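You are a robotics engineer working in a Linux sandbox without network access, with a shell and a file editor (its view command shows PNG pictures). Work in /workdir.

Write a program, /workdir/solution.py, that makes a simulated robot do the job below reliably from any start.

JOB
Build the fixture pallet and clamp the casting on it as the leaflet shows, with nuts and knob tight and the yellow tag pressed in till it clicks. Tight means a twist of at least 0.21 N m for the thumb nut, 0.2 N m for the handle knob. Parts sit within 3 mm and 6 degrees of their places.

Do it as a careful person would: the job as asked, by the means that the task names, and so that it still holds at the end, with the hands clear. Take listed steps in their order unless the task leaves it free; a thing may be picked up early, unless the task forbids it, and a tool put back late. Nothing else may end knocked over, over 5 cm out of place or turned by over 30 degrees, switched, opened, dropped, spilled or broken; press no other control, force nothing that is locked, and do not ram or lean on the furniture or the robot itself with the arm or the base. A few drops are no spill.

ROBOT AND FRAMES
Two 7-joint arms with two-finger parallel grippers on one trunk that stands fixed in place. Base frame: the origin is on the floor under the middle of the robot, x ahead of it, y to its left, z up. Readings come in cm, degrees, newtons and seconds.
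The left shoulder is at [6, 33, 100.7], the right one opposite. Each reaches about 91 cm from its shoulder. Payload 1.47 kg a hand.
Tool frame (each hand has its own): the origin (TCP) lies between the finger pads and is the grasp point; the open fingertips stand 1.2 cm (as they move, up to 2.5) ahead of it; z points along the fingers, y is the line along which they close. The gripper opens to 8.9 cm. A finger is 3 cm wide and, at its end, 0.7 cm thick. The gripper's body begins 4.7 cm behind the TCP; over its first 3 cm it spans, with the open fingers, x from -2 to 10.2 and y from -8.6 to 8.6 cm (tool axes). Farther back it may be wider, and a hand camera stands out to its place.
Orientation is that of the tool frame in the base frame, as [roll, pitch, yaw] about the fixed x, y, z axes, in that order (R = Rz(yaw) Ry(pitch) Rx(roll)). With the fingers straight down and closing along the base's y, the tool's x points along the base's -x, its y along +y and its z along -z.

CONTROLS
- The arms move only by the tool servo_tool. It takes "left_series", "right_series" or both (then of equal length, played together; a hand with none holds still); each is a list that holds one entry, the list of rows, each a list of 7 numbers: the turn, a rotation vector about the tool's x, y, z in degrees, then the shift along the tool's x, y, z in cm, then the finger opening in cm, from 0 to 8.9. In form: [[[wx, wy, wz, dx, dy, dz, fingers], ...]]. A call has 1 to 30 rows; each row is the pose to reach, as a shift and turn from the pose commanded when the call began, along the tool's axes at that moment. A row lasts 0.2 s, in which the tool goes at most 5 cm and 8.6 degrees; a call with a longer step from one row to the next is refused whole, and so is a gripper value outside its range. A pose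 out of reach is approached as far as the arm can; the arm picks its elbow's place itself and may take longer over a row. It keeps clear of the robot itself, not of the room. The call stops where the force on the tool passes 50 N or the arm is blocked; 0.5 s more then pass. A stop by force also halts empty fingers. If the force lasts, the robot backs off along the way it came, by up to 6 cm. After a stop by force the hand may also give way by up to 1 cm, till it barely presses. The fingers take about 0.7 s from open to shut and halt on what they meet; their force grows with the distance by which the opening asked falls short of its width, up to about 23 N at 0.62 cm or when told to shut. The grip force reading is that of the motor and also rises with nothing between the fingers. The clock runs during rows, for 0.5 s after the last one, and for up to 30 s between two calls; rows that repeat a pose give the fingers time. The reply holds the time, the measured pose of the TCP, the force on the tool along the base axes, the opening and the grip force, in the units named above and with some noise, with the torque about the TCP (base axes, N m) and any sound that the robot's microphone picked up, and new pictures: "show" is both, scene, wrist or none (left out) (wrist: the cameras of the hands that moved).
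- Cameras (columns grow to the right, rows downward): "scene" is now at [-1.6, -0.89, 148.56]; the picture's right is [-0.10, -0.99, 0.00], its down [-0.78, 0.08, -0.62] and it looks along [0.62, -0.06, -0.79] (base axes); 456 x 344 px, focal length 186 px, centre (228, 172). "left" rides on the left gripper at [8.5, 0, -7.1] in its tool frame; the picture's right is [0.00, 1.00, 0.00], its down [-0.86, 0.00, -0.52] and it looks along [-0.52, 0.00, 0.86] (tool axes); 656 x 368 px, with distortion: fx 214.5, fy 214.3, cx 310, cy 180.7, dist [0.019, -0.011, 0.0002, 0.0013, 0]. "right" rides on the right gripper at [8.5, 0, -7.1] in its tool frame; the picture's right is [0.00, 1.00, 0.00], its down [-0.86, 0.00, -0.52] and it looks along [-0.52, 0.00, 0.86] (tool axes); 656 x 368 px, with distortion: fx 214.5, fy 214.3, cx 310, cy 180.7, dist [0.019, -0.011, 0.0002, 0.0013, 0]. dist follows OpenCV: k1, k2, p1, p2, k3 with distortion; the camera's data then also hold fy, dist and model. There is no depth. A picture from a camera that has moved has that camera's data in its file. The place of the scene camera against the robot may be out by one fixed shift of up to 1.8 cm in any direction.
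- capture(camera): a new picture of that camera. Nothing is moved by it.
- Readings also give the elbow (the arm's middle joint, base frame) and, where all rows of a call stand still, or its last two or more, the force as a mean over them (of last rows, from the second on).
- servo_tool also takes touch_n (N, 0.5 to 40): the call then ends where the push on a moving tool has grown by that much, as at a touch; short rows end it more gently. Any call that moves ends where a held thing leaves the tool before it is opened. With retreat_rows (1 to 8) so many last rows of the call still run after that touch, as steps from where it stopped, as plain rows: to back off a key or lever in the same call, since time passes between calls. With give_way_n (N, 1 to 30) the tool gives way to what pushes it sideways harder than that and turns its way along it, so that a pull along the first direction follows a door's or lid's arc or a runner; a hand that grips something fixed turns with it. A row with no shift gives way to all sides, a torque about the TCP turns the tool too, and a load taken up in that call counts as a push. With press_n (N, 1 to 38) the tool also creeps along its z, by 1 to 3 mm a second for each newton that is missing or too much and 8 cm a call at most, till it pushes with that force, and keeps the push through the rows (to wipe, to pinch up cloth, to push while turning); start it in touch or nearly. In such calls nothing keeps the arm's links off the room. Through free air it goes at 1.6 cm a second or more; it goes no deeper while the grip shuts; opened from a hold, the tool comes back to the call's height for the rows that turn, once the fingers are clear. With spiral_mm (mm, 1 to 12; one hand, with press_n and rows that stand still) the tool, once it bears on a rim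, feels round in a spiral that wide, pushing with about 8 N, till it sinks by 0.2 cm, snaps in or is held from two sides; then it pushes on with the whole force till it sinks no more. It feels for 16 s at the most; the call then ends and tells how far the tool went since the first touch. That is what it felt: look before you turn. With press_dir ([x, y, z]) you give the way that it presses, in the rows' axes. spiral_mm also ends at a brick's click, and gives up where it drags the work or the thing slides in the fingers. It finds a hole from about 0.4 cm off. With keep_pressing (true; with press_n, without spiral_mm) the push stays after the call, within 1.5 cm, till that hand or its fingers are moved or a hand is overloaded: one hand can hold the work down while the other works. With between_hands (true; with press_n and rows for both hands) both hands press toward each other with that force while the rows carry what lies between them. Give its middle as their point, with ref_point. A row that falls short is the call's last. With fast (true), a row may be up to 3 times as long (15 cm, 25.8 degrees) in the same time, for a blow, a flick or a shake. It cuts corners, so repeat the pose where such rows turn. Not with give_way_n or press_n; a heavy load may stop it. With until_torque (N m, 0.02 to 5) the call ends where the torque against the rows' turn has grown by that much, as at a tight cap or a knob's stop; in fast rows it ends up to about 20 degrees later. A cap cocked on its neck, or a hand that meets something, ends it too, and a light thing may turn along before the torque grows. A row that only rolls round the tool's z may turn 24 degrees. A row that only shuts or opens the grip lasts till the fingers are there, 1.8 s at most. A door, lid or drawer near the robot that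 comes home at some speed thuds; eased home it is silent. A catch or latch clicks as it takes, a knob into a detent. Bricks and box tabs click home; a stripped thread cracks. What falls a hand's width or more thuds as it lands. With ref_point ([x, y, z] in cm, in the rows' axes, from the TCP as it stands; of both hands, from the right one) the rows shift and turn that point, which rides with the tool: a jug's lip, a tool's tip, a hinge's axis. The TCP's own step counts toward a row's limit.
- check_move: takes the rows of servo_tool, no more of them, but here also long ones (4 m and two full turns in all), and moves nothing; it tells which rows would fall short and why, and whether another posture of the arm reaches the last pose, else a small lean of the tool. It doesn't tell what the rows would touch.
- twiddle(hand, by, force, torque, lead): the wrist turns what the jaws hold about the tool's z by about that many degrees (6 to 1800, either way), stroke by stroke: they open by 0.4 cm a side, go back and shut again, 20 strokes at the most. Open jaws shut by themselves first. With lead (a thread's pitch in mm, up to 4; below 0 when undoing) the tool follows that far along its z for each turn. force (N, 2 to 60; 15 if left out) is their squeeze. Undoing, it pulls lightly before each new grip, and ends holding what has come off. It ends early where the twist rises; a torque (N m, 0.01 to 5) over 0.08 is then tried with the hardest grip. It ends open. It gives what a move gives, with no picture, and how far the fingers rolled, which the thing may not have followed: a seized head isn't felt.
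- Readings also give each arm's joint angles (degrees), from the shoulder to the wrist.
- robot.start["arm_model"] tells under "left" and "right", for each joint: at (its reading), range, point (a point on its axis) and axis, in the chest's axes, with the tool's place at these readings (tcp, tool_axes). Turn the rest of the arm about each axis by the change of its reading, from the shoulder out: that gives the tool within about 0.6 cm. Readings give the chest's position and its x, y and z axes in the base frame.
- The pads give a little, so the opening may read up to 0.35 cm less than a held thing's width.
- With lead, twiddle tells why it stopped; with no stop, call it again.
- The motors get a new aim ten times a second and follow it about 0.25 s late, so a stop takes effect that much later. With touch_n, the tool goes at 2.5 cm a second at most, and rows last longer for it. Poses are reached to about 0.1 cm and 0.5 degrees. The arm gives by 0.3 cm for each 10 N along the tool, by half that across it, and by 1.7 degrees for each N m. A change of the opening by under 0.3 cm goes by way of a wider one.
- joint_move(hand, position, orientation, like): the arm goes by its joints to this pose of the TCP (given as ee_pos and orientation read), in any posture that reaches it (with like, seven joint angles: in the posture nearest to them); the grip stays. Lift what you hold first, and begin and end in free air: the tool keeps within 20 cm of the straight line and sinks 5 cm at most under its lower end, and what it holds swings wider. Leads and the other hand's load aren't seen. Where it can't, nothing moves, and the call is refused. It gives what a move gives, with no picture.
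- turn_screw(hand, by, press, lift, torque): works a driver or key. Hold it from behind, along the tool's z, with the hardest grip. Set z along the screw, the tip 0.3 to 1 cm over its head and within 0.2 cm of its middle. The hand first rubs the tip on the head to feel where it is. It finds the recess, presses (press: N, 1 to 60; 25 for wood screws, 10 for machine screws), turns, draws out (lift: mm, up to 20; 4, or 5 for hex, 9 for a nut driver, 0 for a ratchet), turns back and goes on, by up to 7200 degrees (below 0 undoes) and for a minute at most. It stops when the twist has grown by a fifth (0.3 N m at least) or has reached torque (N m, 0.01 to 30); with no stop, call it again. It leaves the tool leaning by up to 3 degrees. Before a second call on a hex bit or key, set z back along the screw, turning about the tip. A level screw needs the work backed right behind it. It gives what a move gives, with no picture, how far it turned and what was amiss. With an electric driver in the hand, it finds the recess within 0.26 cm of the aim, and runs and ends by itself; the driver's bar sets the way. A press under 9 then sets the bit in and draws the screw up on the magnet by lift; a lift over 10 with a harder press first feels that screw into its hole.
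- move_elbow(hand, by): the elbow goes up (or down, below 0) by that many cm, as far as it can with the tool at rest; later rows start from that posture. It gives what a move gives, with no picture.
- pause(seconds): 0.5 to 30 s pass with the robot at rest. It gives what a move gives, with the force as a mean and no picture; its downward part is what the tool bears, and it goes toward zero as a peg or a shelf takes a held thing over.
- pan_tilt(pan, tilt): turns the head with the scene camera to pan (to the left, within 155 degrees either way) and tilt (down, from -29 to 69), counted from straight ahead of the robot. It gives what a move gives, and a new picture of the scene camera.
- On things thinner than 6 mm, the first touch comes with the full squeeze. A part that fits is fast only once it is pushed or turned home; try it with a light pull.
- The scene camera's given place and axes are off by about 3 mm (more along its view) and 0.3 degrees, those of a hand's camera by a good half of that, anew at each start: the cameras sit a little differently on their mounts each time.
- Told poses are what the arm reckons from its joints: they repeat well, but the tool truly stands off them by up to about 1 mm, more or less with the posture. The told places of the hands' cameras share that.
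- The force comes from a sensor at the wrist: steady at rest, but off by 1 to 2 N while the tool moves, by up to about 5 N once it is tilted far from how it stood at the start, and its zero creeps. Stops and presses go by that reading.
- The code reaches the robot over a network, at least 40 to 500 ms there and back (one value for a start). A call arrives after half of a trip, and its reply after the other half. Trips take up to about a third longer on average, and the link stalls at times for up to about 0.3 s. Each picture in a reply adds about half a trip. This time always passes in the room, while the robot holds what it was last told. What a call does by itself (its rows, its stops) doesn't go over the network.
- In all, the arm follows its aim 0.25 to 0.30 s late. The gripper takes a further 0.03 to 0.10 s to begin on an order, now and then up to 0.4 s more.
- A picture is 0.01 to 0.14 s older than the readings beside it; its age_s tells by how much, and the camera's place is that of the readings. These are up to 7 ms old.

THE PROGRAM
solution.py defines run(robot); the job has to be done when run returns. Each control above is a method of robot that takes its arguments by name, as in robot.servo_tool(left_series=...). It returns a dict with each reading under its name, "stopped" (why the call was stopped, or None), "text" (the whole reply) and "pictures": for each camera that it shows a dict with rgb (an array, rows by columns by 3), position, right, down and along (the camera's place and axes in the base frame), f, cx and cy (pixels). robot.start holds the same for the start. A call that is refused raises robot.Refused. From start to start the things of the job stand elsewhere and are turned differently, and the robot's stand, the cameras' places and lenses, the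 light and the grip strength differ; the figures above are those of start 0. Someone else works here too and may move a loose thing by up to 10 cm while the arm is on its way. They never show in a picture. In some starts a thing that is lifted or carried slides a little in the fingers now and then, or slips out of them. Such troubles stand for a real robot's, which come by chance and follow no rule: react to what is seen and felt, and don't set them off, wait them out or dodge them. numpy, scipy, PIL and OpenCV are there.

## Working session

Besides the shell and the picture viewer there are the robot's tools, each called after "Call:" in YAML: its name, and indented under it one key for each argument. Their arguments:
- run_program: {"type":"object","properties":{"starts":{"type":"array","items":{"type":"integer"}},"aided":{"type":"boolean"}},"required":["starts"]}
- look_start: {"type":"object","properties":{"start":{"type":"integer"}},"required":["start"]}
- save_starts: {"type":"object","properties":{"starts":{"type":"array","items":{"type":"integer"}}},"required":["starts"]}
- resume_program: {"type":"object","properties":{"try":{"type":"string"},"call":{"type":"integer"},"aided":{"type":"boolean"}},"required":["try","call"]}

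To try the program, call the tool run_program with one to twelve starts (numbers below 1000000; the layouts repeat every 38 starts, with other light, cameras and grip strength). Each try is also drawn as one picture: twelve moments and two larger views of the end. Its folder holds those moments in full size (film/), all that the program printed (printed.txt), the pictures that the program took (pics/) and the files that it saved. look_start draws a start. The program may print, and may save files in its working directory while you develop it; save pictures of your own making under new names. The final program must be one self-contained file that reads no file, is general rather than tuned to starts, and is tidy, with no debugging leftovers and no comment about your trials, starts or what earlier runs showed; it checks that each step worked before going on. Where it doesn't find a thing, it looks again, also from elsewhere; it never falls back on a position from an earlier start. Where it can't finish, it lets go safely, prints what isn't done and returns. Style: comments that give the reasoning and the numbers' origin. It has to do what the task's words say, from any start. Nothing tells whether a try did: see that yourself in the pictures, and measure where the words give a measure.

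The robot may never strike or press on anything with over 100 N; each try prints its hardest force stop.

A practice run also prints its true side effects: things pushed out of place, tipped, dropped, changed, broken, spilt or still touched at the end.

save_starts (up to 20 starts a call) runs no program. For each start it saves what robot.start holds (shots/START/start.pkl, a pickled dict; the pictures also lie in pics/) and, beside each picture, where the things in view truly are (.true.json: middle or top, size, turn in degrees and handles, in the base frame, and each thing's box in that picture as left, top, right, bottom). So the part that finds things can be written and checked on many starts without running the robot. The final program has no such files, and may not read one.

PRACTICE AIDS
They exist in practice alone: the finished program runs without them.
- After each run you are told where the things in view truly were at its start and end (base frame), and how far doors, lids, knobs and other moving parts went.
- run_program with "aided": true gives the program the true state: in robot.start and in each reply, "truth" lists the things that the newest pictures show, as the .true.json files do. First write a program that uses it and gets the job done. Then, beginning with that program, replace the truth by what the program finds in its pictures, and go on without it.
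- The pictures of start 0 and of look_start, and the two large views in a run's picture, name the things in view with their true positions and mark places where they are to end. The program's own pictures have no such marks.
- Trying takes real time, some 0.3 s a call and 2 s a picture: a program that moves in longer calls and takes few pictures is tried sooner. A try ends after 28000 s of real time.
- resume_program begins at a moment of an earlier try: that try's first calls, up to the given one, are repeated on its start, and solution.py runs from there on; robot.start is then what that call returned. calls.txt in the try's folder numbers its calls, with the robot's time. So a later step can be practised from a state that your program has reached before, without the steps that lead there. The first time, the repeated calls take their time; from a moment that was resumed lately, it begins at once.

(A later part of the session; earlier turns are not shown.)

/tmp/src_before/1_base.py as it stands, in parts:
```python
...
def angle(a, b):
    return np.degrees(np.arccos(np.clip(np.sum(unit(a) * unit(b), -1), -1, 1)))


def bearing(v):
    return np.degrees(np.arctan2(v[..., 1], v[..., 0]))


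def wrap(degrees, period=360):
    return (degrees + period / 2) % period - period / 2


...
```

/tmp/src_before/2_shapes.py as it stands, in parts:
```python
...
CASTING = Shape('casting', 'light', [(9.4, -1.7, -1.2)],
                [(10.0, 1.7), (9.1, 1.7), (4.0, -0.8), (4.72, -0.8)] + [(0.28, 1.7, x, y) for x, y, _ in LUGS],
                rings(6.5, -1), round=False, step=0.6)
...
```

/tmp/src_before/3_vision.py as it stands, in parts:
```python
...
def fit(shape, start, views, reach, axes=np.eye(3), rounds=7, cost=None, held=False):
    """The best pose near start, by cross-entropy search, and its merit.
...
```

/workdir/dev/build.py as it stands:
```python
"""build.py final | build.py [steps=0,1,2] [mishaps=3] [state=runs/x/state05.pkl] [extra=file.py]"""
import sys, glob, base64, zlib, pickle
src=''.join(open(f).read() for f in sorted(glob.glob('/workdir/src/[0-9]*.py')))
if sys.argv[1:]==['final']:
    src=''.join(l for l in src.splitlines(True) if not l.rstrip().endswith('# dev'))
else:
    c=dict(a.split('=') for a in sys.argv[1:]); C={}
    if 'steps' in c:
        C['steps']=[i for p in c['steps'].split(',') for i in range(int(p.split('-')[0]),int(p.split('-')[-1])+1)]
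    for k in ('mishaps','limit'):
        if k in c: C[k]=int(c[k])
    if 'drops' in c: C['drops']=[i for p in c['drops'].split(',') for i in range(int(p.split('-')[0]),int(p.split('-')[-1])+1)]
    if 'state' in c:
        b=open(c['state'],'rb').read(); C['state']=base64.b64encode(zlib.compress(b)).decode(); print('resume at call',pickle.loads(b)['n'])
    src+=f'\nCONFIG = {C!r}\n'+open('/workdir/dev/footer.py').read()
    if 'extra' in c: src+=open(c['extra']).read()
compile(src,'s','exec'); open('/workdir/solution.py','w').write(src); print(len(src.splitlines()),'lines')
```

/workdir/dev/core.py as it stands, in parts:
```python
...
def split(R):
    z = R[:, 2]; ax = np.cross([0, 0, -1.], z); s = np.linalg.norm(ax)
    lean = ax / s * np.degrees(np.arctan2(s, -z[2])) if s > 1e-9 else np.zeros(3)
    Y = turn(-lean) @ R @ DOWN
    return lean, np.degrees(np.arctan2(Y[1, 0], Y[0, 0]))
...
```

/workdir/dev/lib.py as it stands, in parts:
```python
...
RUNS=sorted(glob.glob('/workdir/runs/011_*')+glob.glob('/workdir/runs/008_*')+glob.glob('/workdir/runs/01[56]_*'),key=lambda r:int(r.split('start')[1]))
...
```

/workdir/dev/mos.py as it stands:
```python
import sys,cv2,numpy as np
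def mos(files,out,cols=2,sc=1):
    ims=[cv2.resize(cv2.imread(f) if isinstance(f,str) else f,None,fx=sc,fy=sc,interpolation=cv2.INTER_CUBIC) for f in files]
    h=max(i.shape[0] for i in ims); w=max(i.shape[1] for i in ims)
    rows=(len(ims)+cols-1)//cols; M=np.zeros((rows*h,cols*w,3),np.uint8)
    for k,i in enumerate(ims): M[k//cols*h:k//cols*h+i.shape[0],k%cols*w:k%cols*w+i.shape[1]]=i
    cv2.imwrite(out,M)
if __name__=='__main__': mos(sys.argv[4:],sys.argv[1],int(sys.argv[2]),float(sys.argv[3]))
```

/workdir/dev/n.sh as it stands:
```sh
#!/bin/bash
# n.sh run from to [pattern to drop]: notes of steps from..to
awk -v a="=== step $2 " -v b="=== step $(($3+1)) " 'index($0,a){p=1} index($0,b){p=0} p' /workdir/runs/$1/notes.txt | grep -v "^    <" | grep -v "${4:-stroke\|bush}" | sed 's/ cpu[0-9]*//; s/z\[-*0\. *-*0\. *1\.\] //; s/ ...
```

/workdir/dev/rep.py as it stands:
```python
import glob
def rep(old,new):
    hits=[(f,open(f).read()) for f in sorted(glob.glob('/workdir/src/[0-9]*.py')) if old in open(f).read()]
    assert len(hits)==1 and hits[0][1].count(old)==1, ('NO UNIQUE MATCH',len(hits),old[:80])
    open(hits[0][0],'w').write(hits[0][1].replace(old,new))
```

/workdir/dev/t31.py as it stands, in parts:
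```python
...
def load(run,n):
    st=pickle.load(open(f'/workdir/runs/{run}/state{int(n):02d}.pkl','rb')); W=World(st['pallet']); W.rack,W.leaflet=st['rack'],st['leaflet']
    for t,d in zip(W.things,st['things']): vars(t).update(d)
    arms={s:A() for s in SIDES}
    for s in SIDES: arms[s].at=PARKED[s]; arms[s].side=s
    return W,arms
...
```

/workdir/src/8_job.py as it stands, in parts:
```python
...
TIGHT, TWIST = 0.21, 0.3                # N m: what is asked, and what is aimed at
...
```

View /workdir/pics/leaf0.png

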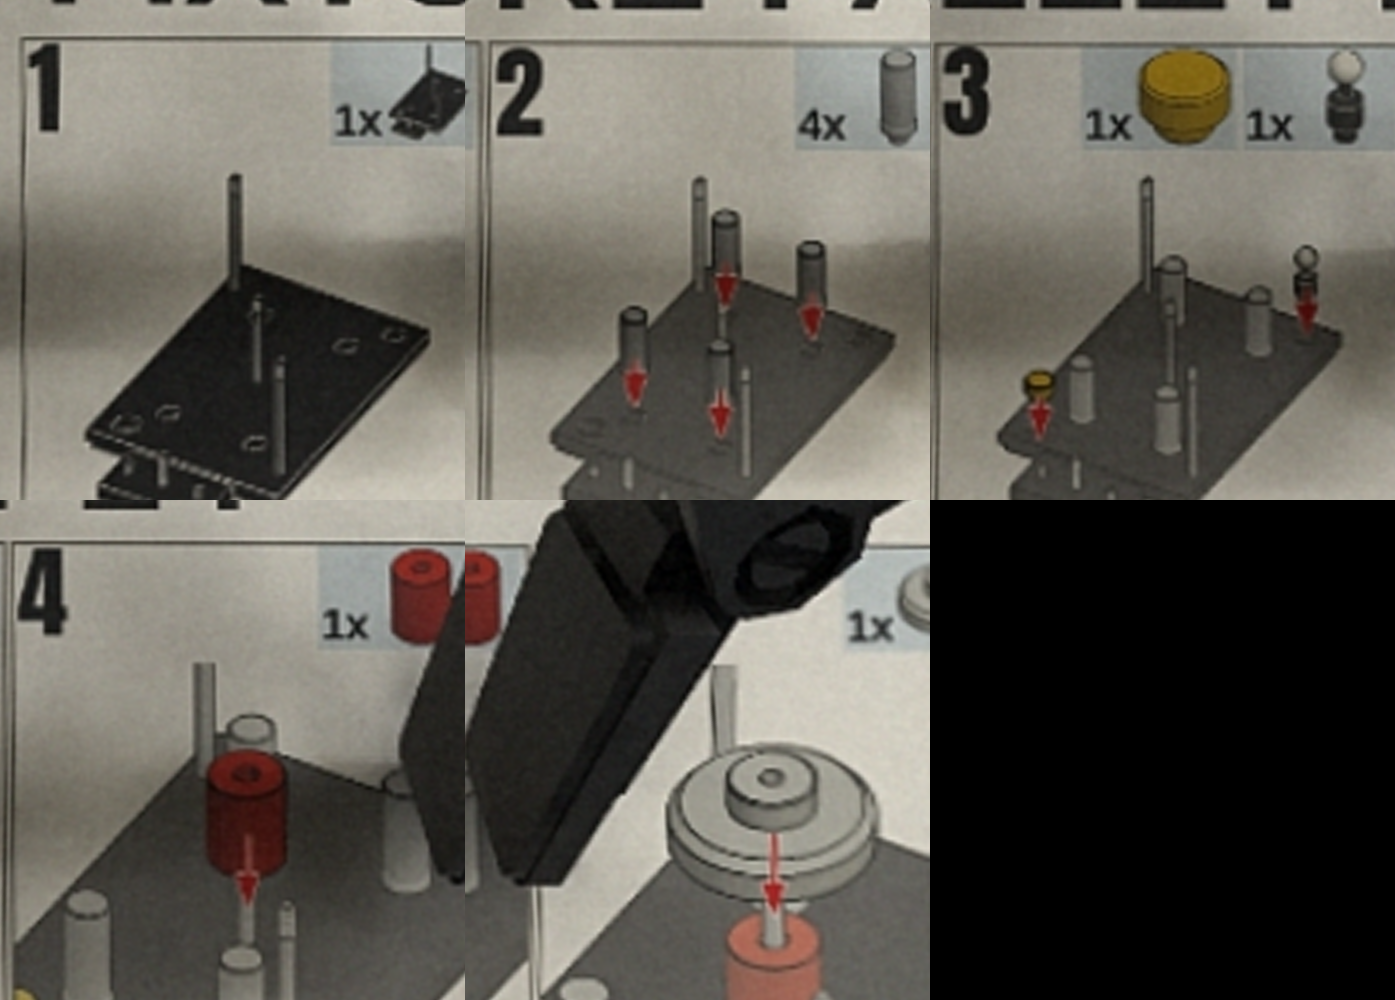

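View /workdir/pics/leaf2.png

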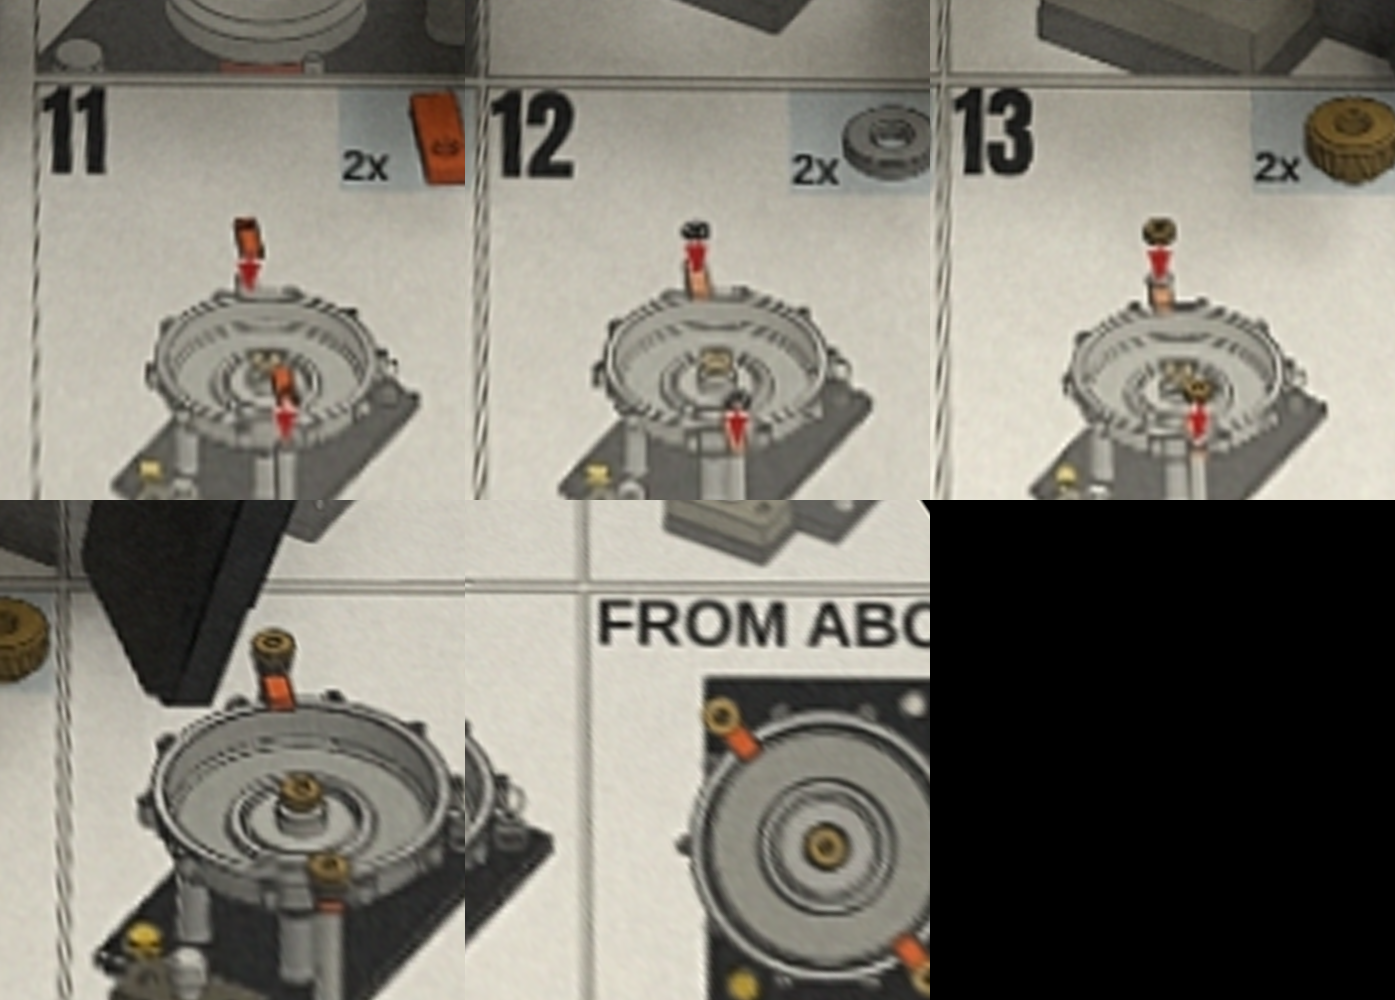

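```bash
cd /workdir/dev; cat > /tmp/e.py <<'EOF'
from rep import rep
rep("""        for reach in (0.7, 0.2):        # its sag changes as the hand leans to level it
            T, score = fit(CASTING, arm.at @ arm.hold, [view], np.array([1, 1, 1, 6, 6, 4]) * reach, rounds=12)""",
"""        # Its sag changes as the hand leans to level it. Its turn stays as it was gripped: few lugs show from here.
        for reach in (0.7, 0.2):
            T, score = fit(CASTING, arm.at @ arm.hold, [view], np.array([1, 1, 1, 6, 6, 0]) * reach, rounds=12)""")
rep("(0.15, 0.15, 0.15, 1, 1, 1), rounds=10)", "(0.15, 0.15, 0.15, 1, 1, 0), rounds=10)")
rep("""            proud = T[2, 3] > seat[2, 3] + 0.5
""", """            amiss = T[2, 3] > seat[2, 3] + 0.5 or abs(wrap(bearing(T[:3, 0]) - bearing(seat[:3, 0]), 180)) > 5
""")
rep("felt and not proud and score", "felt and not amiss and score")
rep("(0.8 if felt and proud else 0.4)", "(0.8 if felt and amiss else 0.4)")
rep("if proud and not step.screwed or", "if amiss and not step.screwed or")
rep("""        The pictures tell heights only to 0.5 cm. So if it was felt to go home, it takes more to doubt that.""",
"""        The pictures tell turns to 1 degree, but heights only to 0.5 cm. So if it was felt to go home, it takes more
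        to doubt that.""")
rep("""                twists = sorted(twists + more)
                # The second highest reading counts, since a single one may be the sensor's noise.
                if twists[-2] > TIGHT + 0.04 or len(twists) > 50 and twists[-2] > TIGHT / 2:
""", """                twists = sorted(twists + [twist for twist in more if twist > TIGHT / 2])
                # The second highest counts, since one may be the sensor's noise. If the pads keep slipping, less has to do.
                if twists[-2] > np.interp(len(twists), (15, 35, 50), (TWIST, TIGHT, 0)):
""")
EOF
PYTHONPATH=. python /tmp/e.py; cat > q.py <<'EOF'
from lib import *
import pickle
for run in sorted(RUNS,key=lambda r:int(r.split('start')[1])):
    k=int(run.split('start')[1])
    if k in (0,3,4,5,6,8,9,11,13,19,21,23,33,36,37): continue
    print(k, ' '.join(f"{n.split()[-1]}({T[0,3]:.0f},{T[1,3]:.0f})@{angle(T[:3,2],Z):.0f}{'L'*l}" for n,T,m,l in pickle.load(open(run+'/found.pkl','rb')) if T is not None and (T[2,2]<.99 or T[0,3]>80 or T[0,3]<32)))
EOF
python q.py
```

```text
1 finger(36,-19)@90
2 post(80,-9)@0 finger(57,-18)@23L tag(82,-23)@0 ball(88,-27)@0
7 post(89,-31)@0
10 post(83,-45)@0 post(81,-9)@0
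12 nut(62,-8)@90 nut(67,-9)@61
14 post(30,-7)@0 finger(25,-0)@0 tag(30,-43)@0 spigot(31,24)@0 knob(30,52)@0
15 nut(37,-21)@61
16 post(88,-28)@0
17 post(69,-17)@90 nut(31,-15)@0 finger(32,-40)@0
18 post(89,-22)@0 finger(42,-34)@16L tag(90,-34)@0
20 nut(31,-41)@0
22 post(60,-36)@90 nut(46,-2)@90
24 post(38,0)@90 nut(32,14)@0 pillar(62,-1)@90
25 post(87,-32)@0
26 post(91,-18)@0 post(84,-25)@0 nut(81,-41)@0 ball(84,-0)@0
27 post(32,-11)@0 post(32,-22)@0 finger(31,-46)@0
28 post(89,-28)@0 ball(85,-41)@0 pillar(79,-30)@90
29 nut(31,-14)@0 nut(32,-22)@90 pillar(69,-25)@90
30 post(81,-24)@0
31 post(83,-23)@0 nut(74,-11)@180
32 post(31,-40)@0 post(30,-36)@0 nut(52,-33)@59L finger(25,-19)@0 ball(25,-12)@0 knob(30,56)@0
34 tag(84,-29)@0
35 nut(64,-4)@27L
```

```bash
cd /workdir; python dev/build.py limit=5400
```

```text
2461 lines
```

Call:
run_program:
  starts: [88,90,94,98]

```text
start 88: the program ran to its end; ended at 1449 s after 606 calls; force stops 0; side effects: none; picture: runs/026_start88/film.png
truly, at the start (base frame, cm): rest post middle [35.5, 13.6, 77.3], turned -124.0 degrees; rest post middle [46.7, -42.4, 77.3], turned -47.0 degrees; rest post middle [60.9, -45.3, 77.3], turned -16.0 degrees; rest post middle [74.9, -40.6, 77.3], turned 92.0 degrees; centre pillar middle [56.7, -40.1, 76.3], turned -17.0 degrees; locating spigot middle [45.4, 22.9, 75.5], turned -155.0 degrees; datum ball middle [73.2, -29.7, 76.7], turned 24.0 degrees; handle block middle [41.5, 35.2, 75.1], turned 154.0 degrees; casting middle [66.6, 45.5, 75.7], turned 111.0 degrees; clamp sleeve middle [66.0, -27.0, 80.1], turned -90.0 degrees; clamp finger middle [52.5, -11.8, 76.1], turned -113.0 degrees; clamp washer middle [42.5, -27.0, 76.6], turned -90.0 degrees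; clamp sleeve middle [66.0, -34.0, 80.1], turned -90.0 degrees; clamp finger middle [37.3, -7.8, 74.5], turned 118.0 degrees; clamp washer middle [42.5, -34.0, 76.6], turned -90.0 degrees; thumb nut middle [62.3, -8.4, 75.4], turned -20.0 degrees
truly, at the end (base frame, cm): rest post middle [50.6, 2.0, 79.4], turned 102.0 degrees; rest post middle [50.6, 10.1, 79.4], turned -152.0 degrees; locating spigot middle [57.9, 6.0, 83.2], turned 54.0 degrees; datum ball middle [68.6, -0.6, 78.8], turned -65.0 degrees; handle block middle [42.8, 6.1, 77.9], turned 90.0 degrees; casting middle [58.0, 6.0, 84.4], turned 90.0 degrees; clamp sleeve middle [48.5, -1.5, 81.7], turned 0.0 degrees; clamp finger middle [49.4, -0.8, 86.6], turned 38.0 degrees; clamp washer middle [67.5, 13.6, 87.3], turned -16.0 degrees; clamp sleeve middle [67.5, 13.6, 81.7], turned -90.0 degrees; clamp finger middle [66.6, 12.9, 86.6], turned -141.0 degrees; thumb nut middle [67.5, 13.6, 88.4], turned 172.0 degrees; thumb nut middle [58.0, 6.0, 85.5], turned 128.0 degrees; thumb nut middle [48.4, -1.6, 88.4], turned -66.0 degrees; handle knob middle [42.8, 6.1, 80.5], turned 169.0 degrees; data tag middle [47.6, 12.2, 77.3], turned 76.0 degrees
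sim 1449 real 3102 cpu 149 calls 606

start 90: the program ran to its end; ended at 1356 s after 553 calls; force stops 0; side effects: none; picture: runs/026_start90/film.png
truly, at the start (base frame, cm): rest post middle [30.4, -6.8, 77.3], turned 82.0 degrees; rest post middle [35.3, -45.8, 77.3], turned 13.0 degrees; rest post middle [44.8, -44.2, 77.3], turned 44.0 degrees; rest post middle [43.5, -5.7, 77.3], turned -2.0 degrees; centre pillar middle [58.0, -42.9, 76.3], turned 131.0 degrees; locating spigot middle [30.8, 24.3, 75.5], turned -87.0 degrees; datum ball middle [65.5, -17.0, 76.7], turned 135.0 degrees; handle block middle [32.7, 37.2, 75.1], turned 103.0 degrees; casting middle [50.4, 41.5, 75.7], turned 76.0 degrees; clamp sleeve middle [56.0, -27.0, 80.1], turned -90.0 degrees; clamp finger middle [25.0, -0.6, 74.5], turned -87.0 degrees; clamp washer middle [32.5, -27.0, 76.6], turned -90.0 degrees; clamp sleeve middle [56.0, -34.0, 80.1], turned -90.0 degrees; clamp finger middle [38.5, -39.8, 74.5], turned 1.0 degrees; clamp washer middle [32.5, -34.0, 76.6], turned -90.0 degrees; thumb nut middle [39.9, -43.6, 74.8], turned 171.0 degrees
truly, at the end (base frame, cm): rest post middle [40.6, 10.0, 79.4], turned -78.0 degrees; rest post middle [55.4, 2.0, 79.4], turned -50.0 degrees; rest post middle [40.6, 2.0, 79.4], turned 57.0 degrees; centre pillar middle [48.0, 6.0, 79.5], turned 100.0 degrees; locating spigot middle [48.0, 6.0, 83.2], turned -87.0 degrees; datum ball middle [58.6, -0.5, 78.8], turned -60.0 degrees; handle block middle [32.8, 5.9, 77.9], turned 90.0 degrees; casting middle [48.0, 6.0, 84.4], turned 54.0 degrees; clamp sleeve middle [38.5, -1.7, 81.7], turned 75.0 degrees; clamp finger middle [56.5, 12.9, 86.6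], turned -141.0 degrees; clamp washer middle [57.5, 13.6, 87.3], turned 121.0 degrees; clamp finger middle [39.4, -0.9, 86.6], turned 40.0 degrees; clamp washer middle [38.5, -1.6, 87.4], turned -60.0 degrees; thumb nut middle [57.5, 13.6, 88.4], turned 133.0 degrees; thumb nut middle [38.5, -1.6, 88.4], turned -54.0 degrees; thumb nut middle [48.0, 6.0, 85.5], turned 34.0 degrees
rest post: the rest post slipped from the fingers
sim 1356 real 2906 cpu 88 calls 553

start 94: the program ran to its end; ended at 1487 s after 692 calls; force stops 0; side effects: none; picture: runs/026_start94/film.png
truly, at the start (base frame, cm): rest post middle [43.1, -11.3, 77.3], turned -94.0 degrees; rest post middle [49.1, -10.9, 77.3], turned 92.0 degrees; rest post middle [88.6, -21.9, 77.3], turned 113.0 degrees; rest post middle [60.7, -49.5, 77.3], turned -73.0 degrees; centre pillar middle [74.1, -26.2, 77.9], turned -177.0 degrees; locating spigot middle [43.4, 20.9, 75.5], turned -97.0 degrees; datum ball middle [62.4, -11.6, 76.7], turned -99.0 degrees; handle block middle [45.8, 50.1, 75.1], turned -61.0 degrees; casting middle [64.4, 26.3, 75.7], turned -155.0 degrees; clamp sleeve middle [71.0, -32.0, 80.1], turned -90.0 degrees; clamp finger middle [42.2, -34.4, 74.5], turned -93.0 degrees; clamp washer middle [47.5, -32.0, 76.6], turned -90.0 degrees; clamp sleeve middle [71.0, -39.0, 80.1], turned -90.0 degrees; clamp finger middle [58.8, -43.5, 74.5], turned 171.0 degrees; clamp washer middle [47.5, -39.0, 76.6], turned -90.0 degrees; thumb nut middle [43.4, -46.5, 74.8], turned -178.0 degrees
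truly, at the end (base frame, cm): rest post middle [55.6, 5.0, 79.4], turned 138.0 degrees; rest post middle [55.6, -3.0, 79.4], turned 21.0 degrees; locating spigot middle [63.0, 1.1, 83.2], turned -120.0 degrees; datum ball middle [73.6, -5.6, 78.8], turned -101.0 degrees; handle block middle [47.8, 1.0, 77.9], turned -90.0 degrees; casting middle [63.0, 1.1, 84.4], turned -126.0 degrees; clamp sleeve middle [53.5, -6.6, 81.7], turned -119.0 degrees; clamp finger middle [71.6, 7.9, 86.6], turned -142.0 degrees; clamp washer middle [72.5, 8.7, 87.3], turned -164.0 degrees; clamp finger middle [54.4, -5.8, 86.6], turned 39.0 degrees; clamp washer middle [53.4, -6.6, 87.3], turned 150.0 degrees; thumb nut middle [72.5, 8.6, 88.4], turned -47.0 degrees; thumb nut middle [53.4, -6.6, 88.4], turned 70.0 degrees; thumb nut middle [63.0, 1.0, 85.5], turned -168.0 degrees; handle knob middle [47.8, 1.0, 80.5], turned -99.0 degrees; data tag middle [52.6, 7.2, 77.3], turned 42.0 degrees
sim 1487 real 3449 cpu 126 calls 692

start 98: the program ran to its end; ended at 1543 s after 635 calls; force stops 0; side effects: none; picture: runs/026_start98/film.png
truly, at the start (base frame, cm): rest post middle [60.2, -36.5, 75.1], turned -180.0 degrees; rest post middle [37.4, -37.8, 77.3], turned -72.0 degrees; rest post middle [48.1, -39.9, 77.3], turned -147.0 degrees; rest post middle [74.8, 2.4, 77.3], turned -87.0 degrees; centre pillar middle [39.5, -2.9, 76.3], turned 122.0 degrees; locating spigot middle [43.1, 34.5, 75.5], turned 69.0 degrees; datum ball middle [72.8, -3.0, 76.7], turned 96.0 degrees; handle block middle [44.5, 47.6, 75.1], turned -127.0 degrees; casting middle [67.3, 47.1, 75.7], turned 160.0 degrees; clamp sleeve middle [66.0, -22.0, 80.1], turned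 -90.0 degrees; clamp finger middle [58.5, -1.3, 74.5], turned 107.0 degrees; clamp washer middle [42.5, -22.0, 76.6], turned -90.0 degrees; clamp sleeve middle [66.0, -29.0, 80.1], turned -90.0 degrees; clamp finger middle [40.0, -10.8, 76.1], turned 102.0 degrees; clamp washer middle [42.5, -29.0, 76.6], turned -90.0 degrees; thumb nut middle [64.4, -11.6, 76.4], turned -48.0 degrees
truly, at the end (base frame, cm): rest post middle [50.6, 7.0, 79.4], turned -168.0 degrees; rest post middle [50.6, 15.0, 79.4], turned -162.0 degrees; locating spigot middle [58.0, 11.0, 83.2], turned 39.0 degrees; handle block middle [42.8, 11.0, 77.9], turned 90.0 degrees; casting middle [58.0, 11.0, 84.4], turned 163.0 degrees; clamp sleeve middle [48.5, 3.4, 81.7], turned 60.0 degrees; clamp finger middle [49.4, 4.1, 86.6], turned 38.0 degrees; clamp washer middle [48.5, 3.4, 87.3], turned -29.0 degrees; thumb nut middle [58.0, 11.0, 85.5], turned 33.0 degrees; thumb nut middle [48.5, 3.4, 88.4], turned -66.0 degrees; handle knob middle [42.8, 11.0, 80.5], turned 2.0 degrees
sim 1543 real 3283 cpu 161 calls 635
```

```bash
cd /workdir; python dev/s.py 026; for r in 88 90 94 98; do echo "## $r"; grep -h "press \|seated" runs/026_start$r/notes.txt | sed 's/.*snap[0-9]* //; s/.*press/press/; s/ seated//; s/felt //; s/clamp //; s/  */ /g' | tr '\n' '|'; echo; done; grep -hi "crack\|thud\|leant\|blocked" runs/026_*/calls.log | sed 's/servo_tool.*j=\[[^]]*\]//' | cut -c1-200 | head
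```

```text
## 026_start88
0post@11 66s/68 UGp | 1post@25 35s/46 UGp | 2post@39 37s/49 Gp | 3post@51 54s/89 GpS | 4tag@67 39s/52 UGp | 5ball@84 29s/40 Gp | 6pill@95 33s/54 Gp | 7spig@108 31s/46 Gp | 8nut@119 164s/368 Gpt....... PULL [0.18 0.18 0.2  0.18 0.15 0.12 0.09 0.02 0.12 0.19 0.2  0.2  0.34] . PULL [0.08 0.22 0.3  0.33]  | 9bloc@203 31s/42 Gp | 10knob@215 165s/360 Gpt....... PULL [0.13 0.18 0.24 0.28 0.3  0.34 0.2  0.25 0.16 0.15 0.13 0.22 0.28] . PULL [0.22 0.17 0.1  0.15 0.21 0.34 0.28 0.24 0.21 0.18 0.07 0.16 0.25]  | 11slee@306 92s/112 2GUGp | 12slee@338 34s/40 Gp | 13cast@350 39s/35 Gp | 14fing@366 38s/39 2Gp | 15fing@380 40s/37 2Gp | 16wash@392 25s/26 Gp | 17wash@402 35s/58 GpS | 18nut@418 207s/551 2GUGpt....... PULL [0.1  0.13 0.15 0.11 0.11 0.07 0.   0.14 0.16 0.21 0.25 0.29 0.34] . PULL [0.   0.12 0.25 0.4  0.3 ]  | 19nut@515 220s/857 2G2Gpt....... PULL [ 0.15  0.15  0.19  0.15  0.15  0.09  0.05 -0.    0.17  0.2   0.27  0.3   0.38] 
## 026_start90
0post@12 104s/115 UUG <23:MISHAP the rest post slipped from the fingers>  <28:seek <rest post [30.2  -6.92 77.3 ] z[0. 0. 1.] > Gp | 1post@41 53s/83 G SLIDE pS | 2post@56 34s/47 Gp | 3post@69 35s/46 Gp | 4tag@81 48s/67 GpP | 5ball@102 31s/44 Gp | 6pill@115 32s/49 Gp | 7spig@127 27s/45 Gp | 8nut@139 162s/348 Gpt....... PULL [0.17 0.17 0.2  0.22 0.25 0.27 0.22 0.21 0.16 0.12 0.13 0.23 0.3 ] . PULL [0.1  0.2  0.3  0.32 0.41]  | 9bloc@224 33s/43 Gp | 10knob@237 136s/282 Gpt....... PULL [0.19 0.22 0.33 0.4 ]  | 11slee@299 42s/70 Gp | 12slee@313 59s/112 GpS | 13cast@328 39s/36 Gp | 14fing@345 37s/52 GpS | 15fing@360 46s/55 GpS | 16wash@377 40s/46 GpS | 17wash@393 37s/56 UGpS | 18nut@409 161s/472 GptU........ PULL [0.13 0.15 0.22 0.24 0.26 0.36 0.39]  | 19nut@480 164s/736 Gpt....... PULL [0.16 0.19 0.19 0.27 0.32 0.29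 0.26 0.19 0.25 0.19 0.15 0.19 0.33] 
## 026_start94
0post@12 73s/73 UUGp | 1post@27 33s/42 Gp | 2post@40 28s/40 Gp | 3post@53 31s/43 Gp | 4tag@66 118s/171  <66:aside <centre pillar [ 74.05 -26.11  77.9 ] z[0.> GUGGpP | 5ball@115 26s/38 Gp | 6pill@125 47s/73 2 <128:seek <centre pillar [ 53.72 -27.16  77.9 ] z[0. > Gp | 7spig@142 26s/43 Gp | 8nut@154 175s/380 2GpSt........ PULL [0.15 0.21 0.22 0.26 0.26 0.34 0.29 0.2  0.25 0.22 0.14 0.13 0.08] . PULL [0.17 0.11 0.07 0.04 0.11 0.23 0.34 0.3 ]  | 9bloc@247 33s/42 UGp | 10knob@260 162s/342 Gpt....... PULL [0.2  0.22 0.26 0.28 0.31 0.25 0.25 0.21 0.19 0.08 0.17 0.25 0.29] . PULL [0.18 0.14 0.12 0.19 0.26 0.34 0.26 0.15 0.2  0.16 0.14 0.2  0.31]  | 11slee@352 39s/49 Gp | 12slee@366 33s/38 Gp | 13cast@379 35s/34 Gp | 14fing@394 57s/53 2Gp | 15fing@411 48s/41 U2Gp | 16wash@428 26s/37 Gp | 17wash@441 26s/28 Gp | 18nut@453 282s/1132 Gpt............................. PULL [ 0.02 -0.07  0.17  0.25  0.22  0.26  0.28  0.2   0.18  0.09  0.04  0.05  0.02] . PULL [0.2  0.13 0.09 0.03 0.12 0.34 0.36]  | 19nut@623 155s/622 Gpt....... PULL [0.12 0.16 0.16 0.2  0.26 0.29 0.33 0.37] 
## 026_start98
0post@12 77s/81 U2Gp | 1post@28 42s/59 UGpS | 2post@46 39s/55 GpS | 3post@62 103s/145 2G2Gp | 4tag@95 42s/58 UGpS | 5ball@114 35s/51 Gp | 6pill@127 66s/91 2 <132:seek <centre pillar [39.65  3.7  76.3 ] z[0. 0. > Gp | 7spig@148 28s/42 Gp | 8nut@161 156s/355 Gpt....... PULL [ 0.14  0.21  0.24  0.27  0.29  0.26  0.21  0.2   0.15  0.1  -0.01  0.26  0.33] . PULL [0.07 0.11 0.25 0.28 0.4  0.35]  | 9bloc@245 31s/42 Gp | 10knob@259 138s/275 Gpt....... PULL [0.14 0.25 0.28 0.21 0.12 0.2  0.25 0.3  0.37 0.4 ]  | 11slee@326 98s/134 GGpS | 12slee@357 39s/45 Gp | 13cast@371 37s/33 Gp | 14fing@387 30s/35 Gp | 15fing@400 37s/46 2Gp | 16wash@415 33s/44 Gp | 17wash@429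 35s/57 GpS | 18nut@445 190s/570 GGpt........ PULL [0.14 0.12 0.13 0.1  0.02 0.18 0.19 0.21 0.24 0.27 0.32 0.38]  | 19nut@534 251s/927  <545:survey again rack (array([ 54.09, -18.5 ,  74.8 > 2G2Gpt....... PULL [0.15 0.18 0.14 0.18 0.18 0.15 0.13 0.02 0.14 0.21 0.25 0.32 0.37] 
## 88
rest post 0.64 [-0.08 -0.12 0.22] 0.0 True |rest post 0.67 [0.14 0.05 0.19] 0.0 True |rest post 0.21 [-0.04 0.12 -0.22] 0.0 True |rest post 0.45 [ 0.02 0.06 -0.05] 0.0 True |rest post 0.63 [-0.04 -0.22 0.4 ] 0.0 True |tag 0.50 [-0.01 -0.05 0.12] 0.0 True |datum ball 0.69 [-0.19 0.06 -0.34] 0.0 True |centre pillar 0.76 [-0.07 -0.12 0.2 ] 0.0 True |locating spigot 0.86 [-0.01 0.02 0.12] 0.0 True |handle block 0.95 [-0.01 0.12 -0.24] 0.3 True |sleeve 0.67 [0.06 0.07 0.37] 0.0 True |sleeve 0.50 [-0.07 0.1 0.39] 0.0 True |casting 0.92 [-0.02 -0.06 -0.04] 0.3 True |finger 0.57 [-0.15 -0.09 -0.17] 0.3 True |finger 0.73 [-0.05 -0.02 -0.13] 0.7 True |washer 0.85 [-0.02 -0. -0.15] 0.0 True |washer 0.60 [-0.08 -0.1 -0.08] 0.0 True |
## 90
rest post 0.68 [-0.1 -0.1 0.15] 0.0 True |rest post 0.81 [-0.07 -0.21 0.22] 0.0 True |rest post 0.75 [-0.16 0.07 0.22] 0.0 True |rest post 0.59 [ 0.01 -0.03 -0.07] 0.0 True |tag 0.80 [-0.14 0.13 0.25] 0.0 True |press 12 ['snap'] 0.04|datum ball 0.71 [-0.14 0.01 -0.15] 0.0 True |centre pillar 0.86 [ 0.02 -0.15 0.35] 0.0 True |locating spigot 0.85 [-0.02 -0.02 0.16] 0.0 True |handle block 0.81 [-0.01 0.11 -0.28] 0.5 True |sleeve 0.76 [ 0. 0.12 -0.12] 0.0 True |sleeve 0.46 [ 0.01 -0.11 -0.01] 0.0 False |sleeve 0.63 [-0.07 -0.17 -0.04] 0.0 False |casting 0.96 [-0.01 -0.02 -0.03] 0.5 True |finger 0.68 [-0.09 0.16 -0.14] 0.1 True |finger 0.56 [-0.14 0.01 -0.15] 0.7 False |finger 0.64 [-0.01 -0.11 0.08] 1.0 False |washer 0.42 [-0.09 0.1 -0.08] 0.0 True |washer 0.66 [-0.02 -0.21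 0.02] 0.0 True |
## 94
rest post 0.73 [ 0.02 -0.02 0.1 ] 0.0 True |rest post 0.60 [0.16 0.02 0.38] 0.0 True |rest post 0.48 [ 0.04 -0. 0.15] 0.0 True |rest post 0.85 [0.01 0.08 0.8 ] 0.0 True |rest post 0.67 [ 0.05 0.05 -0.02] 0.0 True |tag 0.42 [ 0.08 -0.18 0.43] 0.0 True |press 12 ['snap'] 0.09|datum ball 0.76 [ 0.08 -0.11 0.24] 0.0 True |centre pillar 0.63 [-0.02 -0.17 0.25] 0.0 True |locating spigot 0.72 [ 0.03 -0.09 0.35] 0.0 True |handle block 0.91 [-0.07 0.06 -0.19] 0.3 True |sleeve 0.57 [0.09 0.07 0.4 ] 0.0 True |sleeve 0.31 [0.07 0.01 0.11] 0.0 True |casting 0.96 [0.02 0.03 0.05] 0.6 True |finger 0.77 [-0.04 0. 0.34] 0.0 True |finger 0.55 [ 0.02 -0.04 0.06] 0.4 True |washer 0.64 [0.11 0.07 0.18] 0.0 True |washer 0.48 [-0.02 -0.21 0.29] 0.0 True |
## 98
rest post 0.78 [ 0.04 -0.02 0.3 ] 0.0 True |rest post 0.64 [-0.02 -0.04 0.11] 0.0 True |rest post 0.66 [-0.16 0.01 0.19] 0.0 True |rest post 0.38 [ 0.06 -0.07 -0.05] 0.0 True |tag 0.77 [-0.21 0.01 0.3 ] 0.0 True |datum ball 0.59 [ 0.03 0.17 -0.05] 0.0 True |centre pillar 0.78 [-0.07 -0.18 0.4 ] 0.0 True |locating spigot 0.86 [ 0. -0.02 0.19] 0.0 True |handle block 0.88 [-0.02 0.01 -0.2 ] 0.2 True |sleeve 0.72 [0.07 0.06 0.61] 0.0 False |sleeve 0.76 [0.01 0.01 0.01] 0.0 False |sleeve 1.00 [ 0.01 -0.11 0.06] 0.0 True |casting 0.97 [ 0.06 -0.06 0.02] 0.8 True |finger 0.72 [ 0.1 -0.01 -0.1 ] 0.2 True |finger 0.66 [ 0.15 0.06 -0.09] 0.3 True |washer 0.38 [0.05 0.04 0.05] 0.0 True |washer 0.59 [0.04 0.04 0.04] 0.0 True |washer 0.59 [-0.06 -0.16 -0.06] 0.0 True |
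```

View /workdir/runs/026_start98/film.png

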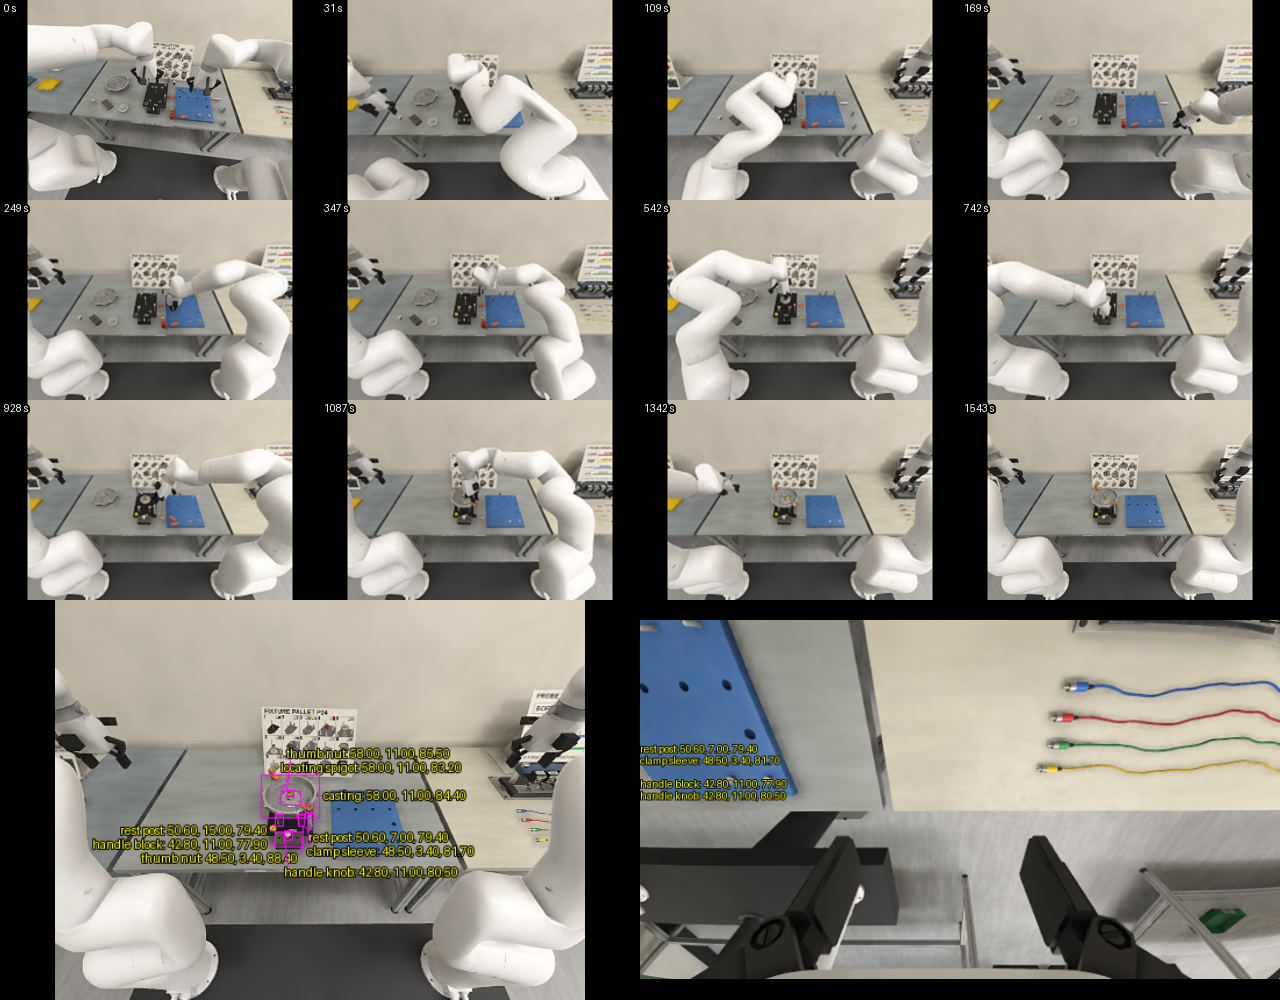

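```bash
cd /workdir; grep -c "heard: snap" runs/026_*/calls.log; grep -c "heard: pop" runs/026_*/calls.log; dev/n.sh 026_start98 18 19; awk '/survey again/,/plan/' runs/026_start98/notes.txt | grep nut | cut -c1-120;  sed -n 1,22p runs/026_start98/notes.txt | grep nut; grep -h "notice" runs/026_start98/notes.txt; python - <<'EOF'
import cv2,glob,numpy as np
out=[]
for r in ['025_start75','025_start81','025_start84','025_start99','026_start88','026_start90','026_start94','026_start98']:
    im=cv2.imread(sorted(glob.glob(f'runs/{r}/film/*.png'))[-1]); h,w=im.shape[:2]
    c=im[int(h*.36):int(h*.72),int(w*.36):int(w*.6)]; c=cv2.resize(c,(400,452),interpolation=cv2.INTER_CUBIC); cv2.putText(c,r,(4,16),0,.6,(0,0,255),2); out.append(c)
print(im.shape)
cv2.imwrite('pics/ends.png',np.vstack([np.hstack(out[:4]),np.hstack(out[4:])]))
EOF
```

```text
runs/026_start88/calls.log:1
runs/026_start90/calls.log:1
runs/026_start94/calls.log:1
runs/026_start98/calls.log:1
runs/026_start88/calls.log:0
runs/026_start90/calls.log:0
runs/026_start94/calls.log:0
runs/026_start98/calls.log:0
[445 1102s] === step 18 nut real 1786
[445 1102s] plan <nut [ 71.55 -18.28 74.8 ] yaw 0 m0.84> right cost 3.8 False lean 15->15 w 2.75 hold [-1.08 0 2.06] goal [ 42.01 -13.63 76.4 ]
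[446 1107s] snap74 nut look 0.74 was 0.84 [-0.02 -0.04 0 ] 
[446 1107s] plan <nut [ 71.54 -18.32 74.8 ] yaw 0 m0.84> right cost 3.4 False lean 15->15 w 2.75 hold [-1.08 0 2.06] goal [ 42.01 -13.63 76.4 ]
[450 1115s] gripped 2.72 [-0.04 0.05 0.04] [-0.2 0 0 ]
[452 1122s] snap75 nut hold 0.75 other 0.70 [ 0.11 0 -0.07] -2 px 1 
[458 1132s] plan <nut [ 42.03 -13.61 76.4 ] yaw 105 m0.84> left cost 0.3 True lean 0->0 w 2.75 hold [0 0 1.87] goal [67.56 18.58 88.4 ]
[460 1142s] snap76 nut look 0.77 was 0.84 [0.14 0.03 0 ] 
[460 1142s] plan <nut [ 42.17 -13.57 76.4 ] yaw 105 m0.84> left cost 0.1 True lean 0->0 w 2.75 hold [0 0 1.87] goal [67.56 18.58 88.4 ]
[464 1148s] gripped 2.79 [ 0.04 0.04 -0.05] [-0.2 0 0 ]
[466 1155s] snap77 nut hold 0.53 other 0.54 [-0.15 0 0.32] 6 px 6 
[468 1160s] insert left 0.74 of 1.15 [0 0.09] [-1.2 0.3 0.6]
[473 1169s] thread turned 200 rise 0.00 [-2.8 -2.6 -4.2]
[475 1171s] screwing left 270 0.00
[531 1288s] pull up [0.14 0.12 0.13 0.1 0.02 0.18 0.19 0.21 0.24 0.27 0.32 0.38] [-1.7 0.1 0.8] 28.00
[534 1292s] === step 19 nut real 2356
[545 1326s] survey again rack (array([ 54.09, -18.5 , 74.8 ]), np.float64(0.06661765754906146)) leaflet [87.99 4.63 87.77]
[545 1326s] plan <nut [45.53 -2.39 75.38] z[0.02 1. 0 ] yaw 89 m0.44> left cost 6.4 False lean 15->15 w 2.75 hold [0.29 0 1.7 ] goal [ 42.01 -13.63 76.98]
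[547 1346s] snap78 nut look 0.50 was 0.44 [-0.01 -0.01 0 ] 
[548 1350s] second look <nut [45.54 -2.37 75.38] z[0.08 1. 0 ] yaw 86 m0.47>
[548 1350s] snap79 nut second 0.47 
[548 1350s] snap80 nut second 0.47 
[548 1350s] plan <nut [45.54 -2.37 75.38] z[0.08 1. 0 ] yaw 86 m0.47> left cost 6.2 False lean 15->15 w 2.75 hold [0.29 0 1.7 ] goal [ 42.01 -13.63 76.98]
[549 1359s] snap81 nut look 0.51 was 0.47 [ 0.01 -0.01 0 ] 
[549 1359s] plan <nut [45.55 -2.37 75.38] z[0.05 1. 0 ] yaw 87 m0.47> left cost 5.8 False lean 15->15 w 2.75 hold [0.29 0 1.7 ] goal [ 42.01 -13.63 76.98]
[553 1369s] gripped 2.68 [-0.05 0.03 -0.01] [-0.19 -0.2 0.03]
[555 1376s] snap82 nut hold 0.57 other 0.40 [ 0.38 0 -0.19] 2 px 2 
[561 1386s] plan <nut [ 41.97 -13.57 76.98] z[-0.71 -0.71 0 ] yaw -135 m0.47> left cost 3.0 True lean 60->30 w 2.75 hold [-0.35 0 2.23] goal [48.57 3.46 88.4 ]
[562 1390s] snap83 nut look 0.46 was 0.47 [-0.02 -0.1 0 ] 
[563 1393s] second look <nut [ 41.97 -13.66 76.98] z[-0.71 -0.7 0 ] yaw -136 m0.51>
[563 1393s] snap84 nut second 0.51 
[563 1393s] snap85 nut second 0.51 
[563 1393s] plan <nut [ 41.97 -13.66 76.98] z[-0.71 -0.7 0 ] yaw -136 m0.51> left cost 3.0 True lean 60->30 w 2.75 hold [-0.35 0 2.23] goal [48.57 3.46 88.4 ]
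[564 1398s] snap86 nut look 0.44 was 0.51 [ 0.02 -0.02 0 ] 
[564 1398s] plan <nut [ 42. -13.68 76.98] z[-0.71 -0.71 0 ] yaw -135 m0.51> left cost 2.7 True lean 60->30 w 2.75 hold [-0.35 0 2.23] goal [48.57 3.46 88.4 ]
[568 1406s] gripped 2.68 [0.03 0 0.02] [-0.15 -0.2 -0.08]
[570 1411s] snap87 nut hold 0.62 other 0.56 [-0.11 0 0.09] -3 px 2 
[573 1417s] insert left 0.76 of 1.15 [-0.03 0.01] [-1.5 -0.3 0.4]
[578 1426s] thread turned 200 rise 0.00 [ 2.8 -5.8 -4.8]
[580 1428s] screwing left 300 0.00
[630 1533s] pull up [0.15 0.18 0.14 0.18 0.18 0.15 0.13 0.02 0.14 0.21 0.25 0.32 0.37] [-1.9 0.2 0.3] 28.00
[635 1543s] END real 3282.96
    <thumb nut [58.06 11.02 85.5 ] z[0. 0. 1.] yaw 0 m0.85 placed>
    <thumb nut [67.56 18.58 88.4 ] z[0. 0. 1.] yaw 0 m0.84 placed>
    <thumb nut [45.53 -2.39 75.38] z[0.02 1.   0.  ] yaw 89 m0.44>
[545 1326s cpu145] plan <thumb nut [45.53 -2.39 75.38] z[0.02 1.   0.  ] yaw 89 m0.44> left cost 6.4 final False lean 15
    <thumb nut [ 64.47 -11.59  76.4 ] z[0. 0. 1.] yaw 0 m0.85>
    <thumb nut [ 71.55 -18.28  74.8 ] z[0. 0. 1.] yaw 0 m0.84>
    <thumb nut ?>
(400, 640, 3)
```

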